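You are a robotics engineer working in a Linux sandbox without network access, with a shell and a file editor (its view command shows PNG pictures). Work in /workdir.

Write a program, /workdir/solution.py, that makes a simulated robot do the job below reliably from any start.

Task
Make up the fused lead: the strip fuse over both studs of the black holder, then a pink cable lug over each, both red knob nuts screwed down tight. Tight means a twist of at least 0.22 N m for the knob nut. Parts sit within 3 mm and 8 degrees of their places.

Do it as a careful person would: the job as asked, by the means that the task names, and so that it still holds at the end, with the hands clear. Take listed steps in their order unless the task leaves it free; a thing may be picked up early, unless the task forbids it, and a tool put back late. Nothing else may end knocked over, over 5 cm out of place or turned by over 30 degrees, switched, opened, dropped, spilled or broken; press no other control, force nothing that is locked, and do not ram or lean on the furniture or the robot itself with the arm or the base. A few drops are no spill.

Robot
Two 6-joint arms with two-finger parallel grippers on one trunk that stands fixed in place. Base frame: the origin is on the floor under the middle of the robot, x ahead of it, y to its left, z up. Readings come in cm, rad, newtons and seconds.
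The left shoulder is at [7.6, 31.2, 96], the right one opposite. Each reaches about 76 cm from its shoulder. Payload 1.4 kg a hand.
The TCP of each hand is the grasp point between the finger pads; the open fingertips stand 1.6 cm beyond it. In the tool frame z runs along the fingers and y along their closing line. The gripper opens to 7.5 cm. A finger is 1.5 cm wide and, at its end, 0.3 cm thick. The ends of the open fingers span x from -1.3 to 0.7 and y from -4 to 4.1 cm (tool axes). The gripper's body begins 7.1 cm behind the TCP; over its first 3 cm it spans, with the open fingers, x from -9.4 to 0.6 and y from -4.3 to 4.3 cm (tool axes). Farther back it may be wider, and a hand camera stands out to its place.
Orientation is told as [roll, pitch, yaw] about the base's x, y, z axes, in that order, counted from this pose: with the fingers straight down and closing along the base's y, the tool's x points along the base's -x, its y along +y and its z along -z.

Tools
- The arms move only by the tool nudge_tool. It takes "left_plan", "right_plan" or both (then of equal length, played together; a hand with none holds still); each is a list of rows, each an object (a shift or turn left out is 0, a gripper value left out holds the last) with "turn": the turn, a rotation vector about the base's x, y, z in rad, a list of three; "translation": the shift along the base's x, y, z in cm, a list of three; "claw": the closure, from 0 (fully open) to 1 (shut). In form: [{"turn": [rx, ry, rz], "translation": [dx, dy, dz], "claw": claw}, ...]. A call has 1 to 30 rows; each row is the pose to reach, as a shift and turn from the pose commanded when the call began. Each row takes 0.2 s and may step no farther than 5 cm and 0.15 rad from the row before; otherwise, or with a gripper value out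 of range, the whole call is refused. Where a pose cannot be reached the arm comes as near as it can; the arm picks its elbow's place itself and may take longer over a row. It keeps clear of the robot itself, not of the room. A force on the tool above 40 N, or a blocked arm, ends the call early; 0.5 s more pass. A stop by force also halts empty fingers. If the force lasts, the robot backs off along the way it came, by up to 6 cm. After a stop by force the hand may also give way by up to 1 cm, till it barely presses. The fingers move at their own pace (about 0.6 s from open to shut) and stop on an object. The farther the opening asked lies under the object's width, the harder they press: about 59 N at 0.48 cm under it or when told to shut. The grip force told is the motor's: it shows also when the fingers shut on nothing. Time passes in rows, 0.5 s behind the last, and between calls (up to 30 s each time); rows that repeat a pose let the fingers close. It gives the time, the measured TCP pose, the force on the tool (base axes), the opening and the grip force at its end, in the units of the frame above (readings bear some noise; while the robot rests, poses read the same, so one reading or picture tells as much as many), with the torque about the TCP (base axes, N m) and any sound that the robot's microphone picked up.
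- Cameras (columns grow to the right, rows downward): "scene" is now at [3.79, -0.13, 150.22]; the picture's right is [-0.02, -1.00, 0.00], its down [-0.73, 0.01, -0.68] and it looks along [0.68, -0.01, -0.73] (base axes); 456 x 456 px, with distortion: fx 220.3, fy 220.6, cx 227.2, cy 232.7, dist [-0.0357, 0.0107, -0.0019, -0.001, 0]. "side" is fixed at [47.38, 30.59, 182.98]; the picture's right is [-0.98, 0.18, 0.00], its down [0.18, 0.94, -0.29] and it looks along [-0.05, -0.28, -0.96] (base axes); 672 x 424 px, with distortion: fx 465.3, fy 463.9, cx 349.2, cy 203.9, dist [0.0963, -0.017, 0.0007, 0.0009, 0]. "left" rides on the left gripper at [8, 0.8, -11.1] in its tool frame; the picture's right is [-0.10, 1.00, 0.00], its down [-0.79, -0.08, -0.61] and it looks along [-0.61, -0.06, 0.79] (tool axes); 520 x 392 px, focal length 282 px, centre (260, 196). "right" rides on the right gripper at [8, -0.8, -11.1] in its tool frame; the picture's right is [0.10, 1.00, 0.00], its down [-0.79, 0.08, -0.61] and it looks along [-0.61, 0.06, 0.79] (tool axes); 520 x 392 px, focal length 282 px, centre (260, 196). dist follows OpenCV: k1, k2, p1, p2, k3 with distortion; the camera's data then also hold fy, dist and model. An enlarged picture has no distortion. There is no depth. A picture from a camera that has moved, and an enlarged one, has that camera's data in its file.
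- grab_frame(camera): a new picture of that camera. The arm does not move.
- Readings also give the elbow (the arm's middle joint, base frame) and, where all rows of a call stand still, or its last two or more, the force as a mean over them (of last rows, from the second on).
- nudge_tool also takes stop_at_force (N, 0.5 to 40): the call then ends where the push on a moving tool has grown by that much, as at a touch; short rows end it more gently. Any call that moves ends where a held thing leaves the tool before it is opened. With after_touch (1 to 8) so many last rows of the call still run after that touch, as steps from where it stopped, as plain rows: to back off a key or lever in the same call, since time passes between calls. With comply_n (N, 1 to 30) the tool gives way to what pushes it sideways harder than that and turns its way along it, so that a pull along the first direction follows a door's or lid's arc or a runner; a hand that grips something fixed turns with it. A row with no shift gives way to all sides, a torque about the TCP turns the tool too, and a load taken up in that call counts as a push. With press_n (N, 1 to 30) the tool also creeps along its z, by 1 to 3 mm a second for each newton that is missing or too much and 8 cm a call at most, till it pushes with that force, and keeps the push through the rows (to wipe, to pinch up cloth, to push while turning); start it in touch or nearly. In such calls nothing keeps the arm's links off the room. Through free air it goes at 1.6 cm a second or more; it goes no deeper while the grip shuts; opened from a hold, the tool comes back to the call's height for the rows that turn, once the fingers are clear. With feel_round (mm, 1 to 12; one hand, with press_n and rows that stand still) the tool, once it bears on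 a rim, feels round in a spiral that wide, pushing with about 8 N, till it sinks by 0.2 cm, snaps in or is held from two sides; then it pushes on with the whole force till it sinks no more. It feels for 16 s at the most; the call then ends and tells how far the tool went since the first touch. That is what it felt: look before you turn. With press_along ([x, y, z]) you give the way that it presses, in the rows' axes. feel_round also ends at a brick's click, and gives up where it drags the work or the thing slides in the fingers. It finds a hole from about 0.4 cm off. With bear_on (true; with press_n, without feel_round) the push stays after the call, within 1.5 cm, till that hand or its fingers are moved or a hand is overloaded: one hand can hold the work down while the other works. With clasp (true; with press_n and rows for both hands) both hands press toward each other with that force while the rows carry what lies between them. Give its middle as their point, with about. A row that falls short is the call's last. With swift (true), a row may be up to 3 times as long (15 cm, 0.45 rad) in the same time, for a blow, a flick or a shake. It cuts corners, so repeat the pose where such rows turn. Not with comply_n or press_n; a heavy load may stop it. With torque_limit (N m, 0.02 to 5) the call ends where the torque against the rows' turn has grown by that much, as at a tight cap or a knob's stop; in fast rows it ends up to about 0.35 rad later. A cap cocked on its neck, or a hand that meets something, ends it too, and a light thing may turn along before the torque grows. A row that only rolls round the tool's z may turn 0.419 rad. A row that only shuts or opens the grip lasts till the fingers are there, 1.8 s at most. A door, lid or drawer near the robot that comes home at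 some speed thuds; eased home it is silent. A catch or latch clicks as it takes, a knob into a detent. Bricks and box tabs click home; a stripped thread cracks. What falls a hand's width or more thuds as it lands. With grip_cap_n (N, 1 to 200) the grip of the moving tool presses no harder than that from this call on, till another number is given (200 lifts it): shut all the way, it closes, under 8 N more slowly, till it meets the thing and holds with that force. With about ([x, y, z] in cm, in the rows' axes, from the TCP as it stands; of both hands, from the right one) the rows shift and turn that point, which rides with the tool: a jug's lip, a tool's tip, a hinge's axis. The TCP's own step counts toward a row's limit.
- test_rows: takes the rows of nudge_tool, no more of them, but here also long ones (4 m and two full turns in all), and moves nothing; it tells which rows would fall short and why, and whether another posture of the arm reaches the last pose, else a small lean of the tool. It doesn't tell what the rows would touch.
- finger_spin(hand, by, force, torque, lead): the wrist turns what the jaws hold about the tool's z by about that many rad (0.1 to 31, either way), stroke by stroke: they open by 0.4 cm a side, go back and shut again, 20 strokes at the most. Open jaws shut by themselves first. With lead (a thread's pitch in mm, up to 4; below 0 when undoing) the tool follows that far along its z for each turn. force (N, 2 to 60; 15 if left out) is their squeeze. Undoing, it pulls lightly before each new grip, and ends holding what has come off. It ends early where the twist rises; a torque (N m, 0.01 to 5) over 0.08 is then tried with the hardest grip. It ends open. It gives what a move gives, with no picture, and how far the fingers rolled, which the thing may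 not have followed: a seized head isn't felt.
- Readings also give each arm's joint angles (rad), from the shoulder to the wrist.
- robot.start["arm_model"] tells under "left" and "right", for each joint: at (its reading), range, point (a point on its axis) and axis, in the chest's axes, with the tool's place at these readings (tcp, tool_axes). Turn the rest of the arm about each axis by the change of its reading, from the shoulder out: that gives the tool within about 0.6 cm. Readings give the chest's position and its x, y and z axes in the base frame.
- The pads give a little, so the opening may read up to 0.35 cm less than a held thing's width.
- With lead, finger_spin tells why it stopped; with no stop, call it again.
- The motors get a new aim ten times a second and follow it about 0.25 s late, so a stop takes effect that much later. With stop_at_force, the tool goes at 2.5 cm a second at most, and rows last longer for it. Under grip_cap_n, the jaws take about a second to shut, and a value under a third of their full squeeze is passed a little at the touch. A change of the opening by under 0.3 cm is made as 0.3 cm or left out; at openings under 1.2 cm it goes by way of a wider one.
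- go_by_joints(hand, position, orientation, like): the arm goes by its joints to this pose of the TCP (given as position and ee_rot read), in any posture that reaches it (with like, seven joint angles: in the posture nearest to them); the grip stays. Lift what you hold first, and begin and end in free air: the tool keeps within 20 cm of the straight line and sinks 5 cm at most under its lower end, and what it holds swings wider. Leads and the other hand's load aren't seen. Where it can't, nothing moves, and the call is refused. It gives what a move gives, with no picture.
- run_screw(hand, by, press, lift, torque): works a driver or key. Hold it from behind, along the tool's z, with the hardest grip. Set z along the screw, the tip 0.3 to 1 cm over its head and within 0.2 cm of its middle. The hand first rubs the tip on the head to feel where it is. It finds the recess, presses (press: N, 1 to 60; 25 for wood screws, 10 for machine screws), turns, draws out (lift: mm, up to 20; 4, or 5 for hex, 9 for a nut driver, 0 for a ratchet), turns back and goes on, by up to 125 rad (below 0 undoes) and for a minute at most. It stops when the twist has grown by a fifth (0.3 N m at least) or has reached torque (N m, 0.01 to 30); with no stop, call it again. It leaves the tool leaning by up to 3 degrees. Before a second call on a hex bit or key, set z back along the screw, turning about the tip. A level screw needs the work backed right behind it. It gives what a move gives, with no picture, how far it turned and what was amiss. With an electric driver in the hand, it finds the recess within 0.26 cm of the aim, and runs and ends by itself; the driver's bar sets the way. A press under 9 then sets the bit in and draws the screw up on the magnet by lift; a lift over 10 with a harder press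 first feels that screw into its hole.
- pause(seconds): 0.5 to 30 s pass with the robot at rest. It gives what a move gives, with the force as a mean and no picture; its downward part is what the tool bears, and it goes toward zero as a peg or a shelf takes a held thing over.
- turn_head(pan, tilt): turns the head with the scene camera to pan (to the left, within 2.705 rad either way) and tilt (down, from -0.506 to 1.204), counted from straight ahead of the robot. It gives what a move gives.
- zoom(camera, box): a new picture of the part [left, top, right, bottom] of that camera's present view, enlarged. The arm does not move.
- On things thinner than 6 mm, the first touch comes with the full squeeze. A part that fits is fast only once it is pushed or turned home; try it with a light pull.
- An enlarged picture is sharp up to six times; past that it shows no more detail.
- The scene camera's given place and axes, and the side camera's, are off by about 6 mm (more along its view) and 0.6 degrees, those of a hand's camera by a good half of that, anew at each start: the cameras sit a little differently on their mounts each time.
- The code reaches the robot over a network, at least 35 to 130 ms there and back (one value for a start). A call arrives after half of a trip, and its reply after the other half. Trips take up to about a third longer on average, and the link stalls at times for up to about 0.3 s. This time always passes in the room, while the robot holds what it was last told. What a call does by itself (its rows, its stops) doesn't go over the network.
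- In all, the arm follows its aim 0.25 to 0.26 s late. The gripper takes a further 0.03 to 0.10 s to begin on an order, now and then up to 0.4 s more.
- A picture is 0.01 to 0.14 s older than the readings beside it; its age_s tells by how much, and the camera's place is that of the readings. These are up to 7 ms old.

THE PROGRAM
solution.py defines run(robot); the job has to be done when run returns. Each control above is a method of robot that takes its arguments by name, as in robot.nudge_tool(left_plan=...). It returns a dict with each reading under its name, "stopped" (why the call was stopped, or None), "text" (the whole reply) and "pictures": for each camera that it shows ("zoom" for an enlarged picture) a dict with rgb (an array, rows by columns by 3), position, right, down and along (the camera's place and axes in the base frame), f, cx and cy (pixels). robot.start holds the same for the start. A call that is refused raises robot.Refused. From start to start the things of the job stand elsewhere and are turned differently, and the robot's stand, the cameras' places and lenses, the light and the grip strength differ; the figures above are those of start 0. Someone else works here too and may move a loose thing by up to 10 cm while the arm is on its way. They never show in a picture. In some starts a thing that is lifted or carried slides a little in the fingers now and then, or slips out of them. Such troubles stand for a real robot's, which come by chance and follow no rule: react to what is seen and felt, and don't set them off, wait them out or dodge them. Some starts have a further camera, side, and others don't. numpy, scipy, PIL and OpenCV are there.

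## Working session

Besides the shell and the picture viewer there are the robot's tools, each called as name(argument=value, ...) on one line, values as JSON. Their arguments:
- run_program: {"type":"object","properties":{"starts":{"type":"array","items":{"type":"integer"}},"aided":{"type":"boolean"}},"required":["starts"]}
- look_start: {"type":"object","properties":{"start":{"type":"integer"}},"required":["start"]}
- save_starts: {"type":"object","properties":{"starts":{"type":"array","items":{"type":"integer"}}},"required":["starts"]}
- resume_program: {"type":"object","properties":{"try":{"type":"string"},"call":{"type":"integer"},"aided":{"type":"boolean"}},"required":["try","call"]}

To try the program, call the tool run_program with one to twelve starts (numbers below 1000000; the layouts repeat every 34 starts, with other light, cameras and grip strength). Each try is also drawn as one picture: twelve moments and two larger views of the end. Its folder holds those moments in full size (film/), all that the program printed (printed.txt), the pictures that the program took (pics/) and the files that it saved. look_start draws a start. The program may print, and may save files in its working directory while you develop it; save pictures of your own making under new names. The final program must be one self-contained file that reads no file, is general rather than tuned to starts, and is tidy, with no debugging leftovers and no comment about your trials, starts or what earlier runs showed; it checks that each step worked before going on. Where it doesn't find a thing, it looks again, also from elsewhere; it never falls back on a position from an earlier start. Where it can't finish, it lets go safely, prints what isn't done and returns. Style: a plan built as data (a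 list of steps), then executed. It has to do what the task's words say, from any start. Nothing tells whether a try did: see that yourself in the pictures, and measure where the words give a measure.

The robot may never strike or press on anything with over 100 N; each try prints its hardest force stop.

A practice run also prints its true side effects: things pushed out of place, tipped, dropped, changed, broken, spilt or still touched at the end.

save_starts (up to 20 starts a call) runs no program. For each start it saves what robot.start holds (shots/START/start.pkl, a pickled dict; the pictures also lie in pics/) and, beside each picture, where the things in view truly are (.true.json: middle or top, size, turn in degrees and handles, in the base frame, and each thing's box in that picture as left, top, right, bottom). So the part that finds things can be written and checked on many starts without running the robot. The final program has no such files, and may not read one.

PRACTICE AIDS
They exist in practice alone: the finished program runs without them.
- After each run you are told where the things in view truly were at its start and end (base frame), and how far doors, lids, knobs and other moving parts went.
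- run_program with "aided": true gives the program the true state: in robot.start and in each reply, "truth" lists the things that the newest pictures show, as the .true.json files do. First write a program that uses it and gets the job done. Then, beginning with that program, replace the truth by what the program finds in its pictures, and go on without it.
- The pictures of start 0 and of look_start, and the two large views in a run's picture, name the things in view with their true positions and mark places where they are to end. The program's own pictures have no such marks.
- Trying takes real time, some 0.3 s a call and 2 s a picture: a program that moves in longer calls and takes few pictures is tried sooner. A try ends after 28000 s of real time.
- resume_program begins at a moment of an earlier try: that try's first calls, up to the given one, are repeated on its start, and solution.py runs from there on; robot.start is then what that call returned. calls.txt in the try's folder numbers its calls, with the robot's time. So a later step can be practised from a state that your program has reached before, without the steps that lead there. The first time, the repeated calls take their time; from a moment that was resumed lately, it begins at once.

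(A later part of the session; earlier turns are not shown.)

```bash
cd /workdir && cat src/50_planning* src/60_scene* 
```

```text
# ---------------------------------------------------------------- choosing grips

def hand_points(closed, opened):
    """Points on the fingers' ends, and on the rest of the hand, in the tool frame."""
    def outline(gap, sections, count):
        rings = np.array([finger_rings(side, gap)[i] for side in (-1, 1) for i in sections])
        return np.linspace(rings[:, [0, 3]], rings[:, [1, 2]], count).reshape(-1, 3)

    def lattice(*spans):
        return np.array(list(itertools.product(*(np.linspace(*span) for span in spans))))

    ends = np.concatenate([outline(closed, [0], 2), outline(opened, [0], 2), outline(opened, [1, 2], 3)])
    rest = np.concatenate([outline(opened, [3, 4], 4), lattice((-9.4, 0.6, 5), (-5.5, 5.5, 5), (-7.1, -7.1, 1)),
                           lattice((-9.4, 0.6, 2), (-5.5, 5.5, 2), (-18, -11, 2)),
                           lattice((6.5, 9.5, 2), (-2.2, 2.2, 3), (-12.6, -9.6, 2))])
    return ends, rest


def spread(tools, points):
    return points @ tools[..., :3, :3].swapaxes(-1, -2) + tools[..., None, :3, 3]


class Obstacles:
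    """What a hand must keep off, and what it had better keep off."""

    MARGIN = 0.6    # over the ground, for all of the hand but the fingers' ends

    def __init__(self, fixed, loose):
        self.fixed, self.loose = fixed, fixed.with_parts(loose)
        self.layers = [(fixed.widened(0.25), fixed.widened(1.25)), (self.loose.widened(0.25), self.loose.widened(1.25)),
                       (self.loose.widened(0.75), self.loose.widened(2.5))]

    def overlaps(self, tools, hand):
        """How deep each tool pose is in fixed things, in loose things, and in their surroundings."""
        ends, rest = (spread(tools, points) for points in hand)
        at_ends, at_rest = Grid.index(ends), Grid.index(rest)
        return [np.maximum((fine.z[at_ends] - ends[..., 2]).max(-1),
                           (coarse.z[at_rest] + self.MARGIN - rest[..., 2]).max(-1)).clip(0)
                for fine, coarse in self.layers]


def off_robot(arm, tools, hand):
    """How much room the hand has to spare to the robot's plate and to its arm's base, in place and on the way there."""
    spare, near = np.full(len(tools), 9.0), tools[:, 0, 3] - arm.offset[0] < PLATE_EDGE + 20
    points = np.concatenate(hand)
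    wanted = np.where(points[:, 2] > -6, 1.8, 1.1)
    for distance, low in ((0, PLATE_SPAN[0]), (2, PLATE_SPAN[0]), (4, 0)):
        x, y, z = np.moveaxis(spread(arm.as_read(arm.backed_off(tools[near], distance)), points), -1, 0)
        plate = np.hypot((x - PLATE_EDGE).clip(0), z - z.clip(low, PLATE_SPAN[1])) - wanted
        base = np.hypot(x - BASES[arm.hand][0], y - BASES[arm.hand][1]) - 7.5
        spare[near] = np.minimum(spare[near], np.minimum(plate, base).min(-1))
    return spare


def tool_costs(arms, tools, obstacles, hand, allowance=0.3, skew=(0, 0, 0)):
    """The cost of each tool pose for each arm, and how far the pose has to be raised; the obstacles lie off by skew."""
    flat = tools.reshape(-1, 4, 4)
    costs, raises = np.full((len(arms), len(flat)), NEVER), np.zeros(len(flat))
    steep = np.flatnonzero(flat[:, 2, 2] < -math.cos(56 * DEG))
    for chosen in np.array_split(steep, 1 + len(steep) // 4000):
        some = flat[chosen]
        fixed, loose, close = obstacles.overlaps(inv(shift(skew)) @ some, hand)
        cost = (1.2 * np.arccos(-some[:, 2, 2].clip(-1, 1)) ** 2 + 3 * some[:, 2, 1] ** 2 + 1.5 * fixed
                + (loose > fixed + 0.1) * (4 + loose) + 0.5 * (close > loose + 0.2))
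        cost[fixed > allowance], raises[chosen] = NEVER, fixed
        for row, arm in zip(costs, arms):
            spare = np.minimum(room(arm.joints_for(some)), room(arm.joints_for(arm.backed_off(some, 3.5))))
            good = (spare > 0.05) & (cost < NEVER)
            clear = off_robot(arm, some[good], hand)
            row[chosen[good]] = (cost[good] + arm.misgivings(some[good]) + 0.04 / spare[good]
                                 + np.where(clear > 0, (1.5 - clear).clip(0), NEVER))
    return costs.reshape(len(arms), *tools.shape[:-2]), raises.reshape(tools.shape[:-2])


def grip_costs(arms, kind, poses, obstacles, allowance=0.3, skew=(0, 0, 0)):
    """Costs by arm, pose of the part, its spin and the grip."""
    tools = np.array(poses)[:, None, None] @ (kind.spins[:, None] @ kind.tools)
    return tool_costs(arms, tools, obstacles, hand_points(kind.widths[1] - 0.4, kind.opening), allowance, skew)


@dataclass
class Move:
    """One pick and one putting down."""
    part: Part
    arm: "Arm"
    grip: np.ndarray    # the tool's pose in the part's frame
    goal: np.ndarray    # the part's pose when it is let go
    fits: bool          # whether that is its place on the holder
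    cost: float         # of this move and those that have to follow

    @property
    def tool(self):
        return self.part.pose @ self.grip


def resting_places(kind, obstacles, holder):
    """Free places on the front of the pallet: pairs of the pose when let go and the pose at rest."""
    clear = obstacles.loose.widened(1.5)
    outline = at_height(circle(1.5, n=8), 0) if kind is NUTS else np.r_[kind.shape.corners[::8], [kind.core]]
    if kind is LUGS:
        outline = np.r_[outline, np.arange(5, 22)[:, None] * X]
    places = []
    for R in turns(Z, range(0, 360, 30)):
        free = []
        for x, y in itertools.product((-8, -11, -14), range(-24, 25, 4)):
            at = apply(holder, (x, y, 0))
            points = at + (outline - kind.core) @ R.T
            if (clear.height(points).max() < PALLET_TOP + 0.1 and within(points, holder, (-19, -5.5, -36, 36)).all()
                    and obstacles.layers[2][1].height(at) < PALLET_TOP + 0.1):
                free.append((abs(at[0] - 36) + 0.3 * abs(abs(at[1]) - 12), at))
        kept = []
        for _, at in sorted(free, key=lambda place: place[0]):
            if len(kept) < 4 and all(norm(at - other) > 7 for other in kept):
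                kept.append(at)
        for at, pair in itertools.product(kept, kind.falls):
            places.append([pose(R @ P, at - (R @ P @ kind.core) * (1, 1, 0) - (kind.shape.corners @ P[2]).min() * Z)
                           for P in pair])
    return places


def pick_costs(part, arms, obstacles):
    """Costs by arm, spin and grip, and how far each grip has to be raised; a hand that is there already comes cheaper."""
    kind = part.kind
    body = apply(part.pose, kind.body) - part.skew
    sunk = np.clip((obstacles.fixed.widened(-0.5).height(body) - body[:, 2]).max(), 0, 1.4)
    costs, raises = grip_costs(arms, kind, [part.pose], obstacles, 1.0, part.skew - sunk * Z)
    there = np.array([arm.is_over(part.pose @ kind.spins[:, None] @ kind.tools) for arm in arms])
    return costs[:, 0] + 20 * (raises[0] - 0.3).clip(0) - 0.8 * there, raises[0]


def plan_move(part, seats, arms, obstacles, at_seat, holder, may_fit=True):
    """The first move of the cheapest way to get a part onto one of its seats, by way of resting places if need be.

    seats are pairs of a pose and its cost; at_seat are the obstacles that will stand round them.
    """
    kind, regrip = part.kind, 2.0
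    now, shallow = pick_costs(part, arms, obstacles)
    fitting = grip_costs(arms, kind, [shift(0.2 * Z) @ seat for seat, _ in seats], at_seat)[0]
    if kind is NUTS:    # the hand goes on to give it a sixth of a turn
        fitting = (fitting + np.roll(fitting, 1, 2)) / 2
    fitting = 2 * fitting + kind.fit_costs + np.array([cost for _, cost in seats])[:, None, None]
    goals, ends, raises = [seat for seat, _ in seats], fitting, np.zeros(fitting.shape[1:])
    if not may_fit or (now.min(1) + fitting.min((1, 2))).min() > regrip + 0.5:
        places = resting_places(kind, obstacles, holder)
        if places:
            let_go, at_rest = zip(*places)
            putting, lifts = grip_costs(arms, kind, let_go, obstacles, 0.9)
            putting += np.array([0.6 * (A[2, 2] != B[2, 2]) + 0.3 * tilt_of(A) for A, B in places])[:, None, None]
            taking, onward = grip_costs(arms, kind, at_rest, obstacles)[0].min(2), fitting.min((1, 2))
            for _ in range(3):
                worth = (taking + onward[:, None]).min((0, 2)).clip(None, 40) + regrip
                onward = np.minimum(onward, (putting.min(2) + worth[:, None]).min(1))
            goals, raises = goals + list(let_go), np.concatenate([raises, lifts])
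            ends = np.concatenate([fitting if may_fit else fitting + NEVER, putting + worth[:, None, None]], 1)
        elif not may_fit:
            return None
    total = now.min(1) + ends.min((1, 2))
    a, k = np.unravel_index(total.argmin(), total.shape)
    if total[a, k] == NEVER:
        return None
    taken = now[a, :, k].argmin()
    grip = inv(part.pose) @ shift(shallow[taken, k] * Z) @ part.pose @ kind.spins[taken] @ kind.tools[k]
    g, s = np.unravel_index(ends[a, :, :, k].argmin(), ends.shape[1:3])
    goal = shift(raises[g, s, k] * Z) @ goals[g] @ kind.spins[s] @ inv(kind.spins[taken])
    return Move(part, arms[a], grip, goal, bool(g < len(seats)), float(total[a, k]))


# ---------------------------------------------------------------- what is where

TRUSTED = 0.68      # of a part that is found without a hint
RECOGNISED = 0.5    # of a part that is found where it was expected
LUG_LEVEL = PAD_TOP + FUSE_TAB
SEAT_LEVELS = {FUSES: PAD_TOP, LUGS: LUG_LEVEL, NUTS: STUD_TOP - 0.3}
TIGHT_LEVEL = 2.8    # of the underside of a nut that is down


class Scene:
    """The holder, the parts that sit on it, and the loose ones."""

    def __init__(self, robot):
        self.link = Link(robot)
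        self.head = Head(self.link)
        self.arms = [Arm(self.link, hand) for hand in ("left", "right")]
        self.holder = self.ground = None
        self.seated = {}    # (kind, side) -> Part
        self.loose = []

    def seat(self, kind, side, yaw=0.0):
        outward = side * math.pi / 2 if kind is LUGS else 0.0
        return self.holder @ pose(rot((outward + yaw) * Z), (0, side * STUD_Y, SEAT_LEVELS[kind]))

    def stud(self, side):
        return apply(self.holder, side * STUD_Y * Y)

    def free_sides(self, kind):
        return [side for side in kind.sides if (kind, side) not in self.seated]

    def seated_parts(self, kind):
        return [part for part in self.seated.values() if part.kind is kind]

    def at_stud(self, part, side):
        """Whether a part lies about where it would on its stud."""
        out = (part.core - self.stud(side)) * (1, 1, 0)
        if part.kind is LUGS:
            return abs(norm(out) - LUG_CORE[0]) < 0.9 and abs(unit(out) @ part.pose[:3, 0]) > 0.9
        return norm(out) < 1.3

    def off_seat(self, part, side):
        """The way from the stud to the part's hole, for the worse of two, and how high the part is over its seat."""
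        seat = self.seat(part.kind, side)
        holes = apply(part.pose, [STUD_Y * Y, -STUD_Y * Y] if part.kind is FUSES else [np.zeros(3)])
        studs = apply(self.holder, [STUD_Y * Y, -STUD_Y * Y] if part.kind is FUSES else [side * STUD_Y * Y])
        misses = [min(((hole - stud) * (1, 1, 0) for stud in studs), key=norm) for hole in holes]
        return max(misses, key=norm), float(holes[:, 2].max() - seat[2, 3])

    def obstacles(self, loose=(), without=None):
        fixed = self.ground.with_parts([part for part in self.seated.values() if part is not without])
        for start, top in ((WORK_AREA[1] + 0.5, 3.6), (WORK_AREA[1] + 9, 12.0)):
            fixed.add(apply(self.holder, at_height(rectangle(start, 60, -70, 70), top)))
        return Obstacles(fixed, loose)

    def park(self):
        for arm in self.arms:
            arm.park()

    def overview(self):
        self.park()
        return [self.head.look((38, y, PALLET_TOP), 29) for y in (25, -27)]

    def locate_holder(self):
        for tilt in (1.05, 0.8, 1.2):
            self.head.aim(tilt)
            for guess in holder_guesses(self.overview()):
                fit = fit_shape(HOLDER, guess, [self.head.look(guess[:3, 3], 11)], 0.6, (1, 1, 0.01, 0.001, 0.001, 0.1))
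                if fit.match > 0.33:
                    self.holder = pose(rot(heading(fit.pose[:3, 0]) * Z), (*fit.pose[:2, 3], PALLET_TOP))
                    self.ground = fixture(self.holder)
                    return
        raise Trouble("the holder is not to be seen")

    def calibrate(self, arm):
        """Finds how the hand's camera sits by its picture of the fingers, then the hand's pose by the holder."""
        tries = []
        for place in ((-11, 12 * arm.side, 10), (-12, 22 * arm.side, 10), (-13, 0, 10)):
            arm.travel(vantage(arm, apply(self.holder, place), 0.0, 46), gap=5, rest=4)
            view = arm.look(apply(arm.tool, Z), 3.5)
            view.cover = []
            fit = fit_shape(fingers_shape(arm.gap), arm.tool, [view], 0.6, (0.3, 0.3, 0.3, 0.005, 0.005, 0.005))
            tries.append((fit.match, inv(fit.pose) @ view.camera))
            if fit.match > 0.45:
                break
        arm.mount = max(tries, key=lambda found: found[0])[1]
        for pitch, place in ((-0.15, (-3, 2 * arm.side, 11)), (0, (-2, 0, 14))):
            arm.travel(vantage(arm, apply(self.holder, place), pitch, 46), gap=FULL_GAP, rest=4)
            fit = find_holder(arm.look(), self.holder, 3.6)
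            if fit.match > 0.3:
                return arm.correct(self.holder @ inv(fit.pose) @ arm.tool)
        raise Trouble(f"the {arm.hand} camera does not show the holder")

    def register(self, arm, carried=None, doubt=0.3):
        """Corrects the hand's pose by a picture of the holder, and returns that picture."""
        view = arm.look(apply(self.holder, (0, 0, 2)), 8)
        fingers = view.cover
        view.cover = fingers + [(part.kind.shape, part.pose) for part in self.seated.values()]
        view.cover += [(carried[0].shape, arm.tool @ carried[1])] if carried else []
        fit = find_holder(view, self.holder, doubt)
        if fit.match < 0.25 or fit.shown < 15:
            raise Trouble(f"the {arm.hand} camera does not show the holder")
        correction = self.holder @ inv(fit.pose)
        arm.correct(correction @ arm.tool)
        view.camera = correction @ view.camera
        view.cover = [(shape, arm.tool) for shape, _ in fingers]
        return view

    def close_up(self, kind, look, point, guesses=(), doubt=2.0):
        """The part of this kind that is nearest to a point, by an enlarged picture."""
        view = look(point, kind.radius + doubt)
        expected, parts = view.project(point), []
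        for pixel in sorted(spots(kind, view, view.scale(point)), key=lambda spot: norm(spot - expected))[:2] + [expected]:
            parts.append(identify(kind, view, pixel, self.ground, guesses))
            if parts[-1].trust > TRUSTED:
                break
        return max(parts, key=lambda part: part.trust)

    def collect(self, kind, views, look, scale, known=()):
        """The parts of a kind that these pictures show besides the known ones, each checked in a close-up."""
        if len(known) >= len(kind.sides):
            return []
        guesses = [self.seat(kind, side) for side in kind.sides]
        rough = [identify(kind, view, pixel, self.ground, guesses, 2)
                 for view in views for pixel in spots(kind, view, scale)
                 if within(view.on_level(pixel, PALLET_TOP + 1), self.holder, WORK_AREA)]
        parts = list(known)
        for guess in sorted(rough, key=lambda part: -part.trust):
            if guess.trust > RECOGNISED and len(parts) < len(kind.sides) and is_new(guess, parts):
                part = self.close_up(kind, look, guess.core, guesses)
                if part.trust > TRUSTED and is_new(part, parts, 2.5 if known else 1.2):
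                    parts.append(part)
        return parts[len(known):]

    def search(self, kind):
        """Looks with the hands' cameras till they show a loose part that the scene camera does not."""
        known = [part for part in self.loose if part.kind is kind] + self.seated_parts(kind)
        for (x, y), arm in itertools.product(((25, 2), (25, 24), (38, 10), (36, 38)), self.arms):
            place = np.array([x, y * arm.side, 97.0])
            way = rot(heading(place - BASES[arm.hand]) * Z) @ rot(0.3 * Y) @ DOWN
            arm.travel(pose(way, place), gap=FULL_GAP, rest=3)
            view = arm.look()
            found = self.collect(kind, [view], arm.look, view.f / 30, known)
            found = self.loose_nuts(found) if kind is NUTS else found
            arm.park()
            if found:
                self.loose += found
                return

    def survey(self):
        """Finds the loose parts afresh; raises Trouble if one of them has come off its seat."""
        views, before = self.overview(), set(self.seated)
        for side in LUGS.sides:
            if (LUGS, side) in self.seated:
                self.look_at_stud(side)
        self.loose = self.loose_fuse_or_lugs(FUSES, LUGS, views) + self.loose_fuse_or_lugs(LUGS, NUTS, views)
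        self.loose += self.loose_nuts(self.collect(NUTS, views, self.head.look, 7, self.seated_parts(NUTS)))
        dark = from_above(views, DARK, PALLET_TOP + CABLE_RADIUS)
        for part in self.loose + self.seated_parts(LUGS):
            if part.kind is LUGS:
                part.cable = trace_cable(part.pose, dark, self.ground)
        if before - set(self.seated):
            raise Trouble("a part has left its seat")

    def loose_fuse_or_lugs(self, kind, upper, views):
        """The loose parts of a kind; one that was seated counts as loose if it is seen elsewhere."""
        sides = [side for side in kind.sides if (kind, side) in self.seated]
        pinned = [side for side in sides if any(key[0] is upper and side * key[1] >= 0 for key in self.seated)]
        parts = self.collect(kind, views, self.head.look, 7) if len(pinned) < len(kind.sides) else []
        loose = [part for part in parts if not any(self.at_stud(part, side) for side in sides)]
        for side in set(sides) - set(pinned):
            if len(loose) + len(sides) > len(kind.sides) and not any(self.at_stud(part, side) for part in parts):
                del self.seated[kind, side]
        return loose

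    def loose_nuts(self, nuts):
        """A nut over a lug may be on the thread, where it would take the holder along if it were picked."""
        sides = [side for side in LUGS.sides if (LUGS, side) in self.seated]
        return [nut for nut in nuts if not any(self.at_stud(nut, side) for side in sides)]

    def look_at_stud(self, side):
        """Notes by the scene camera whether a nut is on a stud, and how the lug under it is turned."""
        middle = self.stud(side) + 3.5 * Z
        view = self.head.look(middle, 7)
        starts = [(0, shift(-drop * Z) @ self.seat(NUTS, side, yaw * DEG)) for drop in (0, 0.4, 0.8) for yaw in (0, 30)]
        nut = best_fit(NUTS, Patch(view, middle, 3), starts, (0.01, 0.1, 0.4, 0.01, 0.01, 0.2), 0.15)
        if nut.trust < RECOGNISED:
            self.seated.pop((NUTS, side), None)
            return
        self.seated[NUTS, side] = nut
        view.cover += [(NUT, part.pose) for part in self.seated_parts(NUTS)]
        patch, play = Patch(view, middle, 5.5), max(0.0, self.nut_height(side))
        poses = [shift((0.12 + 0.6 * play) * Z) @ self.seat(LUGS, side, yaw) @ turn(0.2 * play * Y)
                 for yaw in np.arange(-150, 151, 4) * DEG]
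        start = max(poses, key=lambda T: patch.overlap(LUGS, T))
        lug = best_fit(LUGS, patch, [(0, start)], (0.02, 0.02, 0.02, 0.01, 0.01, 0.2), 0.15)
        lug.cable = apply(lug.pose, np.arange(5, 21)[:, None] * X + SLEEVE_Z * Z)
        self.seated[LUGS, side] = lug

    def nut_height(self, side):
        return float(self.seated[NUTS, side].pose[2, 3] - PALLET_TOP - TIGHT_LEVEL)

    def swing(self, side):
        """Looks how far the lug under a nut is turned from pointing along the holder."""
        self.park()
        self.look_at_stud(side)
        if (NUTS, side) not in self.seated:
            raise Trouble("the nut is not on its stud")
        lug = self.seated[LUGS, side]
        return wrap(heading(lug.core - self.stud(side)) - heading(self.seat(LUGS, side)[:3, 0]))

    def check_seat(self, arm, kind, side):
        """Looks with a hand's camera whether the fuse or a lug is over its studs, and notes it if so."""
        seat = self.seat(kind, side)
        view, guesses = self.register(arm, (kind, inv(arm.tool) @ seat)), [seat]
        if kind is LUGS:
            guesses += [self.seat(kind, side, yaw * DEG) @ turn(0.12 * Y, 4 * X) for yaw in (-24, -12, 0, 12, 24)]
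        patch = Patch(view, apply(seat, kind.core), kind.radius + 1.2)
        part = best_fit(kind, patch, [(0, T) for T in guesses], (0.2, 0.2, 0.4, 0.08, 0.08, 0.2))
        miss, above = self.off_seat(part, side)
        if part.trust < RECOGNISED or norm(miss) > 0.7 or above > (1.2 if kind is LUGS else 0.8) or tilt_of(part.pose) > 0.45:
            raise Trouble(f"the {kind.name} is not on its seat")
        part.pose = shift(-miss) @ part.pose
        self.seated[kind, side] = part

    def inspect(self, kind, side):
        """Brings the nearer hand's camera over a seat to check it."""
        arm = min(self.arms, key=lambda arm: norm(self.stud(side) - BASES[arm.hand]))
        arm.travel(vantage(arm, self.stud(side) + 8.5 * Z, -0.1, 48), gap=5.5, rest=3)
        self.register(arm, doubt=1.2)
        self.check_seat(arm, kind, side)


def vantage(arm, point, pitch, reach):
    """A tool pose from which the hand's camera looks out over a point; it stays within a reach of the arm's base."""
    out = (point - BASES[arm.hand]) * (1, 1, 0)
    return pose(rot(heading(out) * Z) @ rot(pitch * Y) @ DOWN, point - unit(out) * max(0.0, norm(out) - reach))


def is_new(part, parts, distance=1.2):
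    return all(norm((part.core - other.core)[:2]) > distance for other in parts)
```

```bash
cd /workdir && cat src/70_handling* src/75_screwing* src/80_job* 
```

```text
# ---------------------------------------------------------------- picking and placing

class Load:
    """A part in a hand."""

    def __init__(self, arm, kind, grip):
        self.arm, self.kind, self.grip = arm, kind, grip
        self.held, self.taken_at = inv(grip), arm.tool

    @property
    def pose(self):
        return self.arm.tool @ self.held

    def tool_for(self, goal):
        """The tool pose that puts the part at a goal; a nut's turn about its axis does not matter."""
        spin = heading((self.grip @ self.held)[:, 0]) if self.kind is NUTS else 0.0
        return goal @ pose(rot(spin * Z)) @ inv(self.held)

    def check_grip(self):
        if not self.kind.widths[0] - 0.15 < self.arm.gap < self.kind.widths[1] + 0.15:
            raise Trouble(f"the {self.arm.hand} hand does not hold the {self.kind.name}")

    def measure(self, view=None):
        """Finds where the part is between the fingers; it may have slid or swivelled."""
        self.check_grip()
        kind, core = self.kind, apply(self.pose, self.kind.core)
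        view = view or self.arm.look(core, kind.radius + 0.7)
        patch, play = Patch(view, core, kind.radius + 1.2), (0.15, 0.15, 0.15, 0.05, 0.05, 0.05)
        part = best_fit(kind, patch, [(0, self.pose)], play, 0.2)
        if part.trust < TRUSTED:
            swivelled = [turn(a * DEG * self.arm.tool[:3, 1], core) @ self.arm.tool @ inv(self.grip)
                         for a in (0, 10, -10, 22, -22, 40, -40)]
            other = best_fit(kind, patch, [(0, patch.slide(kind, T)[1]) for T in swivelled], 2 * np.array(play))
            part = other if other.trust > part.trust + 0.1 else part
        if part.trust < RECOGNISED - 0.1:
            raise Trouble(f"the {kind.name} is not to be seen between the fingers")
        self.held = inv(self.arm.tool) @ part.pose
        return part

    def release(self):
        self.arm.slide(shift(0.5 * Z))
        self.arm.set_gap(self.arm.gap + 1.0, 2)
        self.arm.withdraw(4.5, rest=3)

    def lay_down(self, tool):
        self.arm.travel(self.arm.backed_off(tool, 4), step=3.0)
        self.arm.settle(shift(-0.1 * Z) @ tool, self.arm.way_in(tool), tries=1)
        self.release()


def approach(scene, move):
    """Brings the open hand over the part, and notes where the hand's camera finds it."""
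    arm, part, kind = move.arm, move.part, move.part.kind
    arm.travel(arm.backed_off(move.tool, 4), gap=kind.opening, rest=3)
    others = [other for other in scene.loose + scene.seated_parts(kind) if other.kind is kind and other is not part]
    seen = scene.close_up(kind, arm.look, part.core, [part.pose], 3.5)
    if seen.trust < RECOGNISED or not is_new(seen, others):
        raise Trouble(f"the {kind.name} is no longer where it was")
    sight = part.core - part.skew - part.eye
    part.skew = seen.core - part.eye - sight * (seen.core[2] - part.eye[2]) / sight[2]
    if norm(part.skew) > 2.2:    # it has been moved
        part.eye, part.skew = seen.eye, seen.skew
    part.pose = min((seen.pose @ spin for spin in kind.spins), key=lambda T: gap_between(T, part.pose)[1])


def pick(move):
    arm, part, kind = move.arm, move.part, move.part.kind
    arm.travel(arm.backed_off(move.tool, 4), level=0)
    arm.settle(arm.backed_off(move.tool, 1.8), arm.way_in(move.tool), tries=2)
    patch = Patch(arm.look(part.core, kind.radius + 1), part.core, kind.radius + 1)
    seen = best_fit(kind, patch, [(0, part.pose), (0, patch.slide(kind, part.pose)[1])], (0.3, 0.3, 0.3, 0.04, 0.04, 0.1))
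    if seen.trust < RECOGNISED:
        raise Trouble(f"the {kind.name} is no longer where it was")
    if arm.reach_for(seen.pose @ move.grip) > 0.8:
        raise Trouble(f"the fingers do not go round the {kind.name}")
    arm.set_gap(0, 3, grip_cap_n=200)
    return Load(arm, kind, move.grip)


def line_up(scene, load, goal):
    """Brings a held part to a pose just over the studs, correcting by pictures."""
    for round_, spare in enumerate((1.2, 0, 0, 0, 0, 0)):
        load.arm.settle(load.tool_for(shift(spare * Z) @ goal))
        part = load.measure(scene.register(load.arm, (load.kind, load.held), 0.3 if round_ else 1.2))
        askew = 0 if load.kind is not FUSES else abs(wrap(heading((inv(goal) @ part.pose)[:, 0]))) * STUD_Y
        if round_ and max(norm((part.pose - goal)[:2, 3]), askew) < 0.05 + 0.02 * round_:
            break


def put_on(scene, load, goal, side):
    """Lowers a part over its studs and lets go; if it comes to stand on them, it is aimed anew."""
    arm, kind = load.arm, load.kind
    stud, bias = STUD_TOP - SEAT_LEVELS[kind], np.zeros(3)
    arm.travel(load.tool_for(shift((stud + 3.5) * Z) @ goal), step=3.0)
    for trial in 0.2 * np.array([0 * X, 0 * X, Y, -Y, X, -X]):
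        line_up(scene, load, shift((stud + 0.5) * Z + bias + trial) @ goal)
        arm.slide(shift((goal[2, 3] + stud - 1.0 - load.pose[2, 3]) * Z), 0.25, rest=3)
        miss, above = scene.off_seat(load.measure(scene.register(arm, (kind, load.held))), side)
        if norm(miss) < 0.3 and (kind is NUTS or above < stud - 0.5):
            break
        bias = np.clip(bias + 0.7 * (trial - miss), -0.4, 0.4)
        arm.slide(shift(3 * Z))
    else:
        raise Trouble(f"the {kind.name} does not go over the stud")
    if kind is NUTS:
        arm.orbit(shift(-0.2 * Z) @ load.tool_for(goal), goal[:3, 3], 0, -STROKE)
    else:
        arm.slide(shift(-(above + 0.3) * Z), 0.25)
    load.release()


def carry_out(scene, move, side):
    """Picks the part and takes it to the goal; if that fails with the part in hand, it is laid back."""
    arm = move.arm
    load = pick(move)
    try:
        load.check_grip()
        arm.withdraw(5, rest=2)
        load.measure()
        if move.fits:
            put_on(scene, load, move.goal, side)
        else:
            load.lay_down(load.tool_for(move.goal))
    except Trouble:
        arm.failures.append(move.goal @ move.grip)
        if arm.holds and gap_between(arm.tool, load.taken_at)[0] > 1:
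            arm.withdraw(3)
            load.lay_down(load.taken_at)
        raise


# ---------------------------------------------------------------- screwing down

STROKE, PITCH = 60 * DEG, 0.125
THREAD_STROKES = round((SEAT_LEVELS[NUTS] - TIGHT_LEVEL) / PITCH * 2 * math.pi / STROKE)
SQUEEZE, TIGHT_TWIST = 40, 0.38    # N on the knob; N m beyond what the wrist shows while the nut runs free
SCREW_GRIPS = np.array(grips(NUT_CORE, Y, -Z, range(-48, 33, 4), 0.42, 0.45))


@dataclass
class Thread:
    """What is known of a nut's way down its stud."""
    strokes: float = 0.0
    free_twists: list = field(default_factory=list)

    @property
    def height(self):
        """Of the nut over the level at which it is tight."""
        return max(0.0, THREAD_STROKES - self.strokes) * PITCH * STROKE / (2 * math.pi)


class Screwing:
    """A hand round a knob, which turns it a sixth of a turn at a time."""

    def __init__(self, scene, side, thread):
        self.scene, self.side, self.thread, self.stud = scene, side, thread, scene.stud(side)
        self.angle, self.drift = 0.0, np.zeros(3)
        self.arm, self.low_tool = self.choose_grip()

    def choose_grip(self):
        """The best hand, and its pose on the tight knob at the start of a stroke."""
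        scene = self.scene
        uprights = np.array([pose(R, self.stud + (TIGHT_LEVEL + 0.2) * Z) for R in turns(Z, range(0, 360, 15))])
        tools, obstacles = uprights[:, None] @ SCREW_GRIPS, scene.obstacles(without=scene.seated[NUTS, self.side])
        costs = tool_costs(scene.arms, tools, obstacles, hand_points(2.5, NUTS.opening))[0]
        costs += 0.6 * (tools[..., :3, 1] @ scene.seated[LUGS, self.side].pose[:3, 0]) ** 2    # off the lug's sleeve
        costs = np.maximum.reduce([np.roll(costs, k, 1) for k in range(5)])
        a, s, k = np.unravel_index(costs.argmin(), costs.shape)
        if costs[a, s, k] == NEVER:
            raise Trouble("no hand can turn the nut")
        return scene.arms[a], shift(-0.2 * Z) @ tools[s, k]

    @property
    def tool(self):
        return shift(self.thread.height * Z) @ self.low_tool

    def centre_on_nut(self):
        """Corrects the hand's pose by a picture of the nut, which is known to be on the stud."""
        arm, nut = self.arm, pose(np.eye(3), self.stud + (TIGHT_LEVEL + self.thread.height) * Z)
        patch = Patch(arm.look(apply(nut, NUT_CORE), 4), apply(nut, NUT_CORE), NUTS.radius + 1.2)
        starts = [(0, patch.slide(NUTS, nut @ pose(R))[1]) for R in turns(Z, (0, 20, 40))]
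        seen = best_fit(NUTS, patch, starts, (0.3, 0.3, 0.3, 0.02, 0.02, 0.2))
        if seen.trust < RECOGNISED:
            raise Trouble(f"the {arm.hand} camera does not show the nut")
        arm.correct(shift(apply(nut, NUT_CORE) - seen.core) @ arm.tool)

    def __enter__(self):
        arm = self.arm
        with arm.attempt(self.tool):
            arm.travel(shift(4.5 * Z) @ self.tool, gap=NUTS.opening, rest=3)
            with suppress(Trouble):
                self.scene.register(arm, doubt=1.2)
            arm.settle(shift(2.5 * Z) @ self.tool, tries=2)
            self.centre_on_nut()
            if arm.reach_for(self.tool) > 0.5:
                raise Trouble("the fingers do not go round the knob")
        return self

    def __exit__(self, failure, *_):
        if failure:
            self.arm.failures.append(self.tool)
        else:
            self.arm.set_gap(NUTS.opening, 2, grip_cap_n=200)
            self.arm.slide(shift(4.5 * Z), 0.8)

    def turn_knob(self, angle, squeeze=None):
        """Turns to an angle of the stroke, gripping first if a squeeze is given; returns the twist."""
        grip = {"gap": 0, "grip_cap_n": squeeze} if squeeze else {}
        self.arm.orbit(self.tool, self.stud, self.angle, angle, **grip)
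        if not NUTS.widths[0] < self.arm.gap < NUTS.widths[1]:
            raise Trouble("the fingers have lost the knob")
        self.thread.strokes += (self.angle - angle) / STROKE
        self.angle = angle
        return float(self.arm.sensor("wrist_torque")[2])

    def move_open(self, angle):
        if angle != self.angle:
            self.arm.orbit(shift(self.drift) @ self.tool, self.stud + self.drift, self.angle, angle, gap=NUTS.opening)
            wanted = turn(angle * Z, self.stud) @ self.tool
            self.drift = np.clip(self.drift + 0.6 * (wanted[:3, 3] - self.arm.tool[:3, 3]), -0.8, 0.8)
            self.angle = angle

    def stroke(self, steps):
        """Grips anew and turns on in so many steps; stops and returns True where the twist is reached."""
        self.move_open(0.0)
        twists = self.thread.free_twists
        for angle in np.linspace(0, -STROKE, steps + 1)[1:]:
            twist = self.turn_knob(angle, None if self.angle else SQUEEZE)
            if twist - np.clip(np.median(twists or [0.2]), 0.05, 0.2) > TIGHT_TWIST:
                return True
            twists.append(twist)
        return False

    def screw_down(self):
        """Turns till the nut is tight: in whole strokes at first, in short steps near the thread's end."""
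        if not any(self.stroke(1 if self.thread.strokes < THREAD_STROKES - 5 else 4) for _ in range(THREAD_STROKES + 15)):
            raise Trouble("the nut does not get tight")
        if self.thread.strokes < THREAD_STROKES * 0.6:
            self.ease(min(6, int(self.thread.strokes) + 2))
            raise Trouble("the nut binds before it is down")

    def ease(self, strokes=1):
        for _ in range(strokes):
            self.move_open(-STROKE)
            self.turn_knob(0.0, 200)


def fork_poses(stud, headings, down, sign):
    """Tool poses that point one way and straddle a cable as it swings round its stud."""
    cables = np.c_[np.cos(headings), np.sin(headings), 0 * headings]
    return [pose(np.c_[np.cross(closing, down), closing, down], stud + 6.5 * cable + 3.1 * Z + (0.9 - FINGER_TIP) * down)
            for cable, closing in zip(cables, sign * unit(np.cross(down, cables)))]


def swing_lug(scene, side, angle):
    """Leads the cable round the stud between the open fingers: by an angle, or by as much of it as a hand can."""
    lug, stud = scene.seated[LUGS, side], scene.stud(side)
    downs = [-R[:, 2] for R in [np.eye(3)] + products(turns(Z, range(0, 360, 30)), turns(Y, range(10, 51, 10)))]
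    for share in (1, 0.5, 0.25):
        headings = heading(lug.core - stud) + np.linspace(0, share * angle, 3 + int(abs(share * angle) / 0.15))
        paths = np.array([fork_poses(stud, headings, down, sign) for down in downs for sign in (1, -1)])
        costs = tool_costs(scene.arms, paths, scene.obstacles(without=lug), hand_points(1.1, 3.0))[0].max(2)
        a, k = np.unravel_index(costs.argmin(), costs.shape)
        if costs[a, k] < NEVER:
            break
    else:
        raise Trouble("no hand can reach the cable")
    arm, path = scene.arms[a], paths[k]
    with arm.attempt(path[0]):
        arm.travel(arm.backed_off(path[0], 4), gap=3.0, rest=3)
        with suppress(Trouble):
            scene.register(arm, doubt=1.2)
        if arm.reach_for(path[0]) > 0.6:
            raise Trouble("the fingers do not go round the cable")
        arm.follow(path, gap=2 * CABLE_RADIUS + 0.3)
    arm.set_gap(3.0, 2)
    arm.withdraw(5)


# ---------------------------------------------------------------- the job

SWING_AIM, SWING_LIMIT = 3.5 * DEG, 6 * DEG    # how far a lug may point off the holder's line, before and after clamping


class Job:
    """The steps. Each works toward a goal, which counts as reached only once it has been seen or felt."""

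    def __init__(self, robot):
        self.scene = Scene(robot)
        self.marks = set()
        self.threads = {side: Thread() for side in NUTS.sides}
        self.overshoot, self.rounds = {}, Counter()

    @property
    def reached(self):
        return self.marks | set(self.scene.seated)

    def prepare(self):
        self.clear_hands()
        self.scene.locate_holder()
        for arm in self.scene.arms:
            self.scene.calibrate(arm)
            arm.park()
        self.marks.add("ready")

    def in_the_way(self, part, kind, side):
        """Whether a loose part hinders the fitting of the fuse or of a lug with its cable."""
        scene, points = self.scene, part.points
        if kind is LUGS:
            margin = 2.5 if part.kind is LUGS else 3.5
            return within(points, scene.holder, (-margin, margin, *sorted([2 * side, 25 * side]))).any()
        fuses = [other for other in scene.loose if other.kind is FUSES and other is not part]
        return kind is FUSES and part.kind is not FUSES and (
            within(points, scene.holder, (-2.4, 2.4, -7.3, 7.3)).any()
            or any(within(points, fuse.pose, (-1.5, 1.5, -4.4, 4.4)).any() for fuse in fuses))

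    def move_for(self, part, sides, may_fit):
        scene, kind = self.scene, part.kind
        yaws = {FUSES: (0,), LUGS: (0, 10, -10, 20, -20), NUTS: (0, 20, 40)}[kind]
        seats = [(scene.seat(kind, side, yaw * DEG), abs(yaw) / 8 * (kind is LUGS)) for side in sides for yaw in yaws]
        others = [other for other in scene.loose if other is not part]
        return plan_move(part, seats, scene.arms, scene.obstacles(others), scene.obstacles(), scene.holder, may_fit)

    def next_move(self, kind, side):
        """Clears the way first; of the parts that could be fitted, one that is in the way goes first."""
        scene = self.scene
        hindering = [part for part in scene.loose if self.in_the_way(part, kind, side)]
        moves = [self.move_for(part, [side], True) for part in scene.loose if part.kind is kind]
        move = min(filter(None, moves), key=lambda m: m.cost - 3 * any(m.part is p for p in hindering), default=None)
        for part in hindering:
            if not move or part is not move.part:
                aside = self.move_for(part, scene.free_sides(part.kind), False)
                if aside:
                    return aside, False
        if not move:
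            raise Trouble(f"no {kind.name} is to be seen within reach")
        return move, True

    def go_to_part(self, kind, side):
        """Brings a hand over the part that has to be moved next; returns the move as it looks from there."""
        move, may_fit = self.next_move(kind, side)
        for _ in range(4):
            arm, part = move.arm, move.part
            with arm.attempt(move.tool):
                approach(self.scene, move)
            move = self.move_for(part, [side] if may_fit else self.scene.free_sides(part.kind), may_fit)
            if not move:
                raise Trouble(f"the {part.kind.name} lies out of reach")
            if move.arm.is_over(move.tool):
                return move
            if move.arm is not arm:
                arm.park()
        raise Trouble("the part looks different each time")

    def fit(self, kind, side):
        """Makes one move toward getting a part onto its seat."""
        scene = self.scene
        scene.survey()
        if any(part.kind is kind and norm(scene.off_seat(part, side)[0]) < 0.9 for part in scene.loose):
            with suppress(Trouble):
                scene.inspect(kind, side)
            scene.park()
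        if (kind, side) in scene.seated:
            return
        if not any(part.kind is kind for part in scene.loose):
            scene.search(kind)
        move = self.go_to_part(kind, side)
        with move.arm.attempt(move.tool):
            carry_out(scene, move, side)
        if move.fits and kind is NUTS:
            self.threads[side] = Thread(strokes=1)
            self.marks -= {("down", side), ("straight", side), ("tight", side)}
            scene.swing(side)
        elif move.fits:
            scene.check_seat(move.arm, kind, side)

    def run_down(self, side):
        """Screws a nut all the way down; it drags its lug round on the way, so it is eased again by one stroke."""
        self.scene.swing(side)
        with Screwing(self.scene, side, self.threads[side]) as screwing:
            screwing.screw_down()
            self.marks.add(("down", side))
            screwing.ease()

    def straighten(self, side):
        """Leads the lug back once; the cable gives, so the hand aims beyond by what was missing the last time."""
        swing = self.scene.swing(side)
        if abs(swing) < SWING_AIM:
            return self.marks.add(("straight", side))
        if abs(swing) < 4 * SWING_LIMIT and side in self.overshoot:
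            self.overshoot[side] = float(np.clip(self.overshoot[side] - 0.8 * swing, -0.3, 0.3))
        swing_lug(self.scene, side, self.overshoot.setdefault(side, 0.0) - swing - math.copysign(0.05, swing))

    def tighten(self, side):
        """Gives the nut its twist; if that has turned the lug, the nut is eased to set it straight again."""
        scene = self.scene
        scene.swing(side)
        with Screwing(scene, side, self.threads[side]) as screwing:
            screwing.screw_down()
        if abs(scene.swing(side)) > SWING_LIMIT and ("straight", side) in self.marks and self.rounds[side] < 2:
            self.rounds[side] += 1
            self.marks.discard(("straight", side))
            with Screwing(scene, side, self.threads[side]) as screwing:
                screwing.ease()
        elif scene.nut_height(side) > 0.25:
            raise Trouble("the nut is not down")
        else:
            self.marks.add(("tight", side))

    def check(self):
        self.scene.survey()
        self.marks.add("checked")

    def clear_hands(self):
        """Lets go close over the bench, lifts the hands off the work and stands them aside."""
        scene = self.scene
        for arm in scene.arms:
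            if arm.holds and scene.ground and arm.tool[2, 3] > CARRY_LEVEL - 5:
                with suppress(Trouble):
                    floor = scene.obstacles().fixed.widened(3).height(arm.tool[:3, 3])
                    arm.slide(shift(min(0.0, floor + 4 - arm.tool[2, 3]) * Z), 1.0)
            if arm.tool[2, 3] < CARRY_LEVEL - 2:
                with suppress(Trouble):
                    arm.set_gap(max(arm.gap, min(arm.gap + 1.3, NUTS.opening)), 2, grip_cap_n=200)
                with suppress(Trouble):
                    arm.withdraw(4)
            with suppress(Trouble):
                arm.park()
            with suppress(Trouble):
                arm.resync()


@dataclass(frozen=True)
class Step:
    name: str
    goal: object
    action: object
    arguments: tuple = ()
    needed: bool = True    # whether the job has to stop if the goal is not reached


PLAN = [
    Step("find the holder and calibrate the hands", "ready", Job.prepare),
    Step("put the fuse over both studs", (FUSES, 0), Job.fit, (FUSES, 0)),
    Step("put a lug over the left stud", (LUGS, 1), Job.fit, (LUGS, 1)),
    Step("put a lug over the right stud", (LUGS, -1), Job.fit, (LUGS, -1)),
    Step("start a nut on the left stud", (NUTS, 1), Job.fit, (NUTS, 1)),
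    Step("start a nut on the right stud", (NUTS, -1), Job.fit, (NUTS, -1)),
    Step("run the left nut down", ("down", 1), Job.run_down, (1,)),
    Step("set the left lug straight", ("straight", 1), Job.straighten, (1,), needed=False),
    Step("tighten the left nut", ("tight", 1), Job.tighten, (1,)),
    Step("run the right nut down", ("down", -1), Job.run_down, (-1,)),
    Step("set the right lug straight", ("straight", -1), Job.straighten, (-1,), needed=False),
    Step("tighten the right nut", ("tight", -1), Job.tighten, (-1,)),
    Step("check the lead with the hands clear", "checked", Job.check),
]
PATIENCE = 16    # attempts at a step; one that fails as an earlier one did counts for more


def run(robot):
    job, attempts, troubles = Job(robot), Counter(), Counter()
    while True:
        undone = [step for step in PLAN if step.goal not in job.reached]
        step = next((step for step in undone if step.needed or attempts[step] < PATIENCE), None)
        if step is None or attempts[step] >= PATIENCE:
            break
        attempts[step] += 1
        try:
            step.action(job, *step.arguments)
        except Trouble as trouble:
            print(f"Trying to {step.name}: {trouble}.")
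            attempts[step] += troubles[step, str(trouble)]
            troubles[step, str(trouble)] += 1
            job.clear_hands()
    if undone:
        job.clear_hands()
    print("Not done: " + "; ".join(step.name for step in undone) + "." if undone else "The fused lead is made up.")
```

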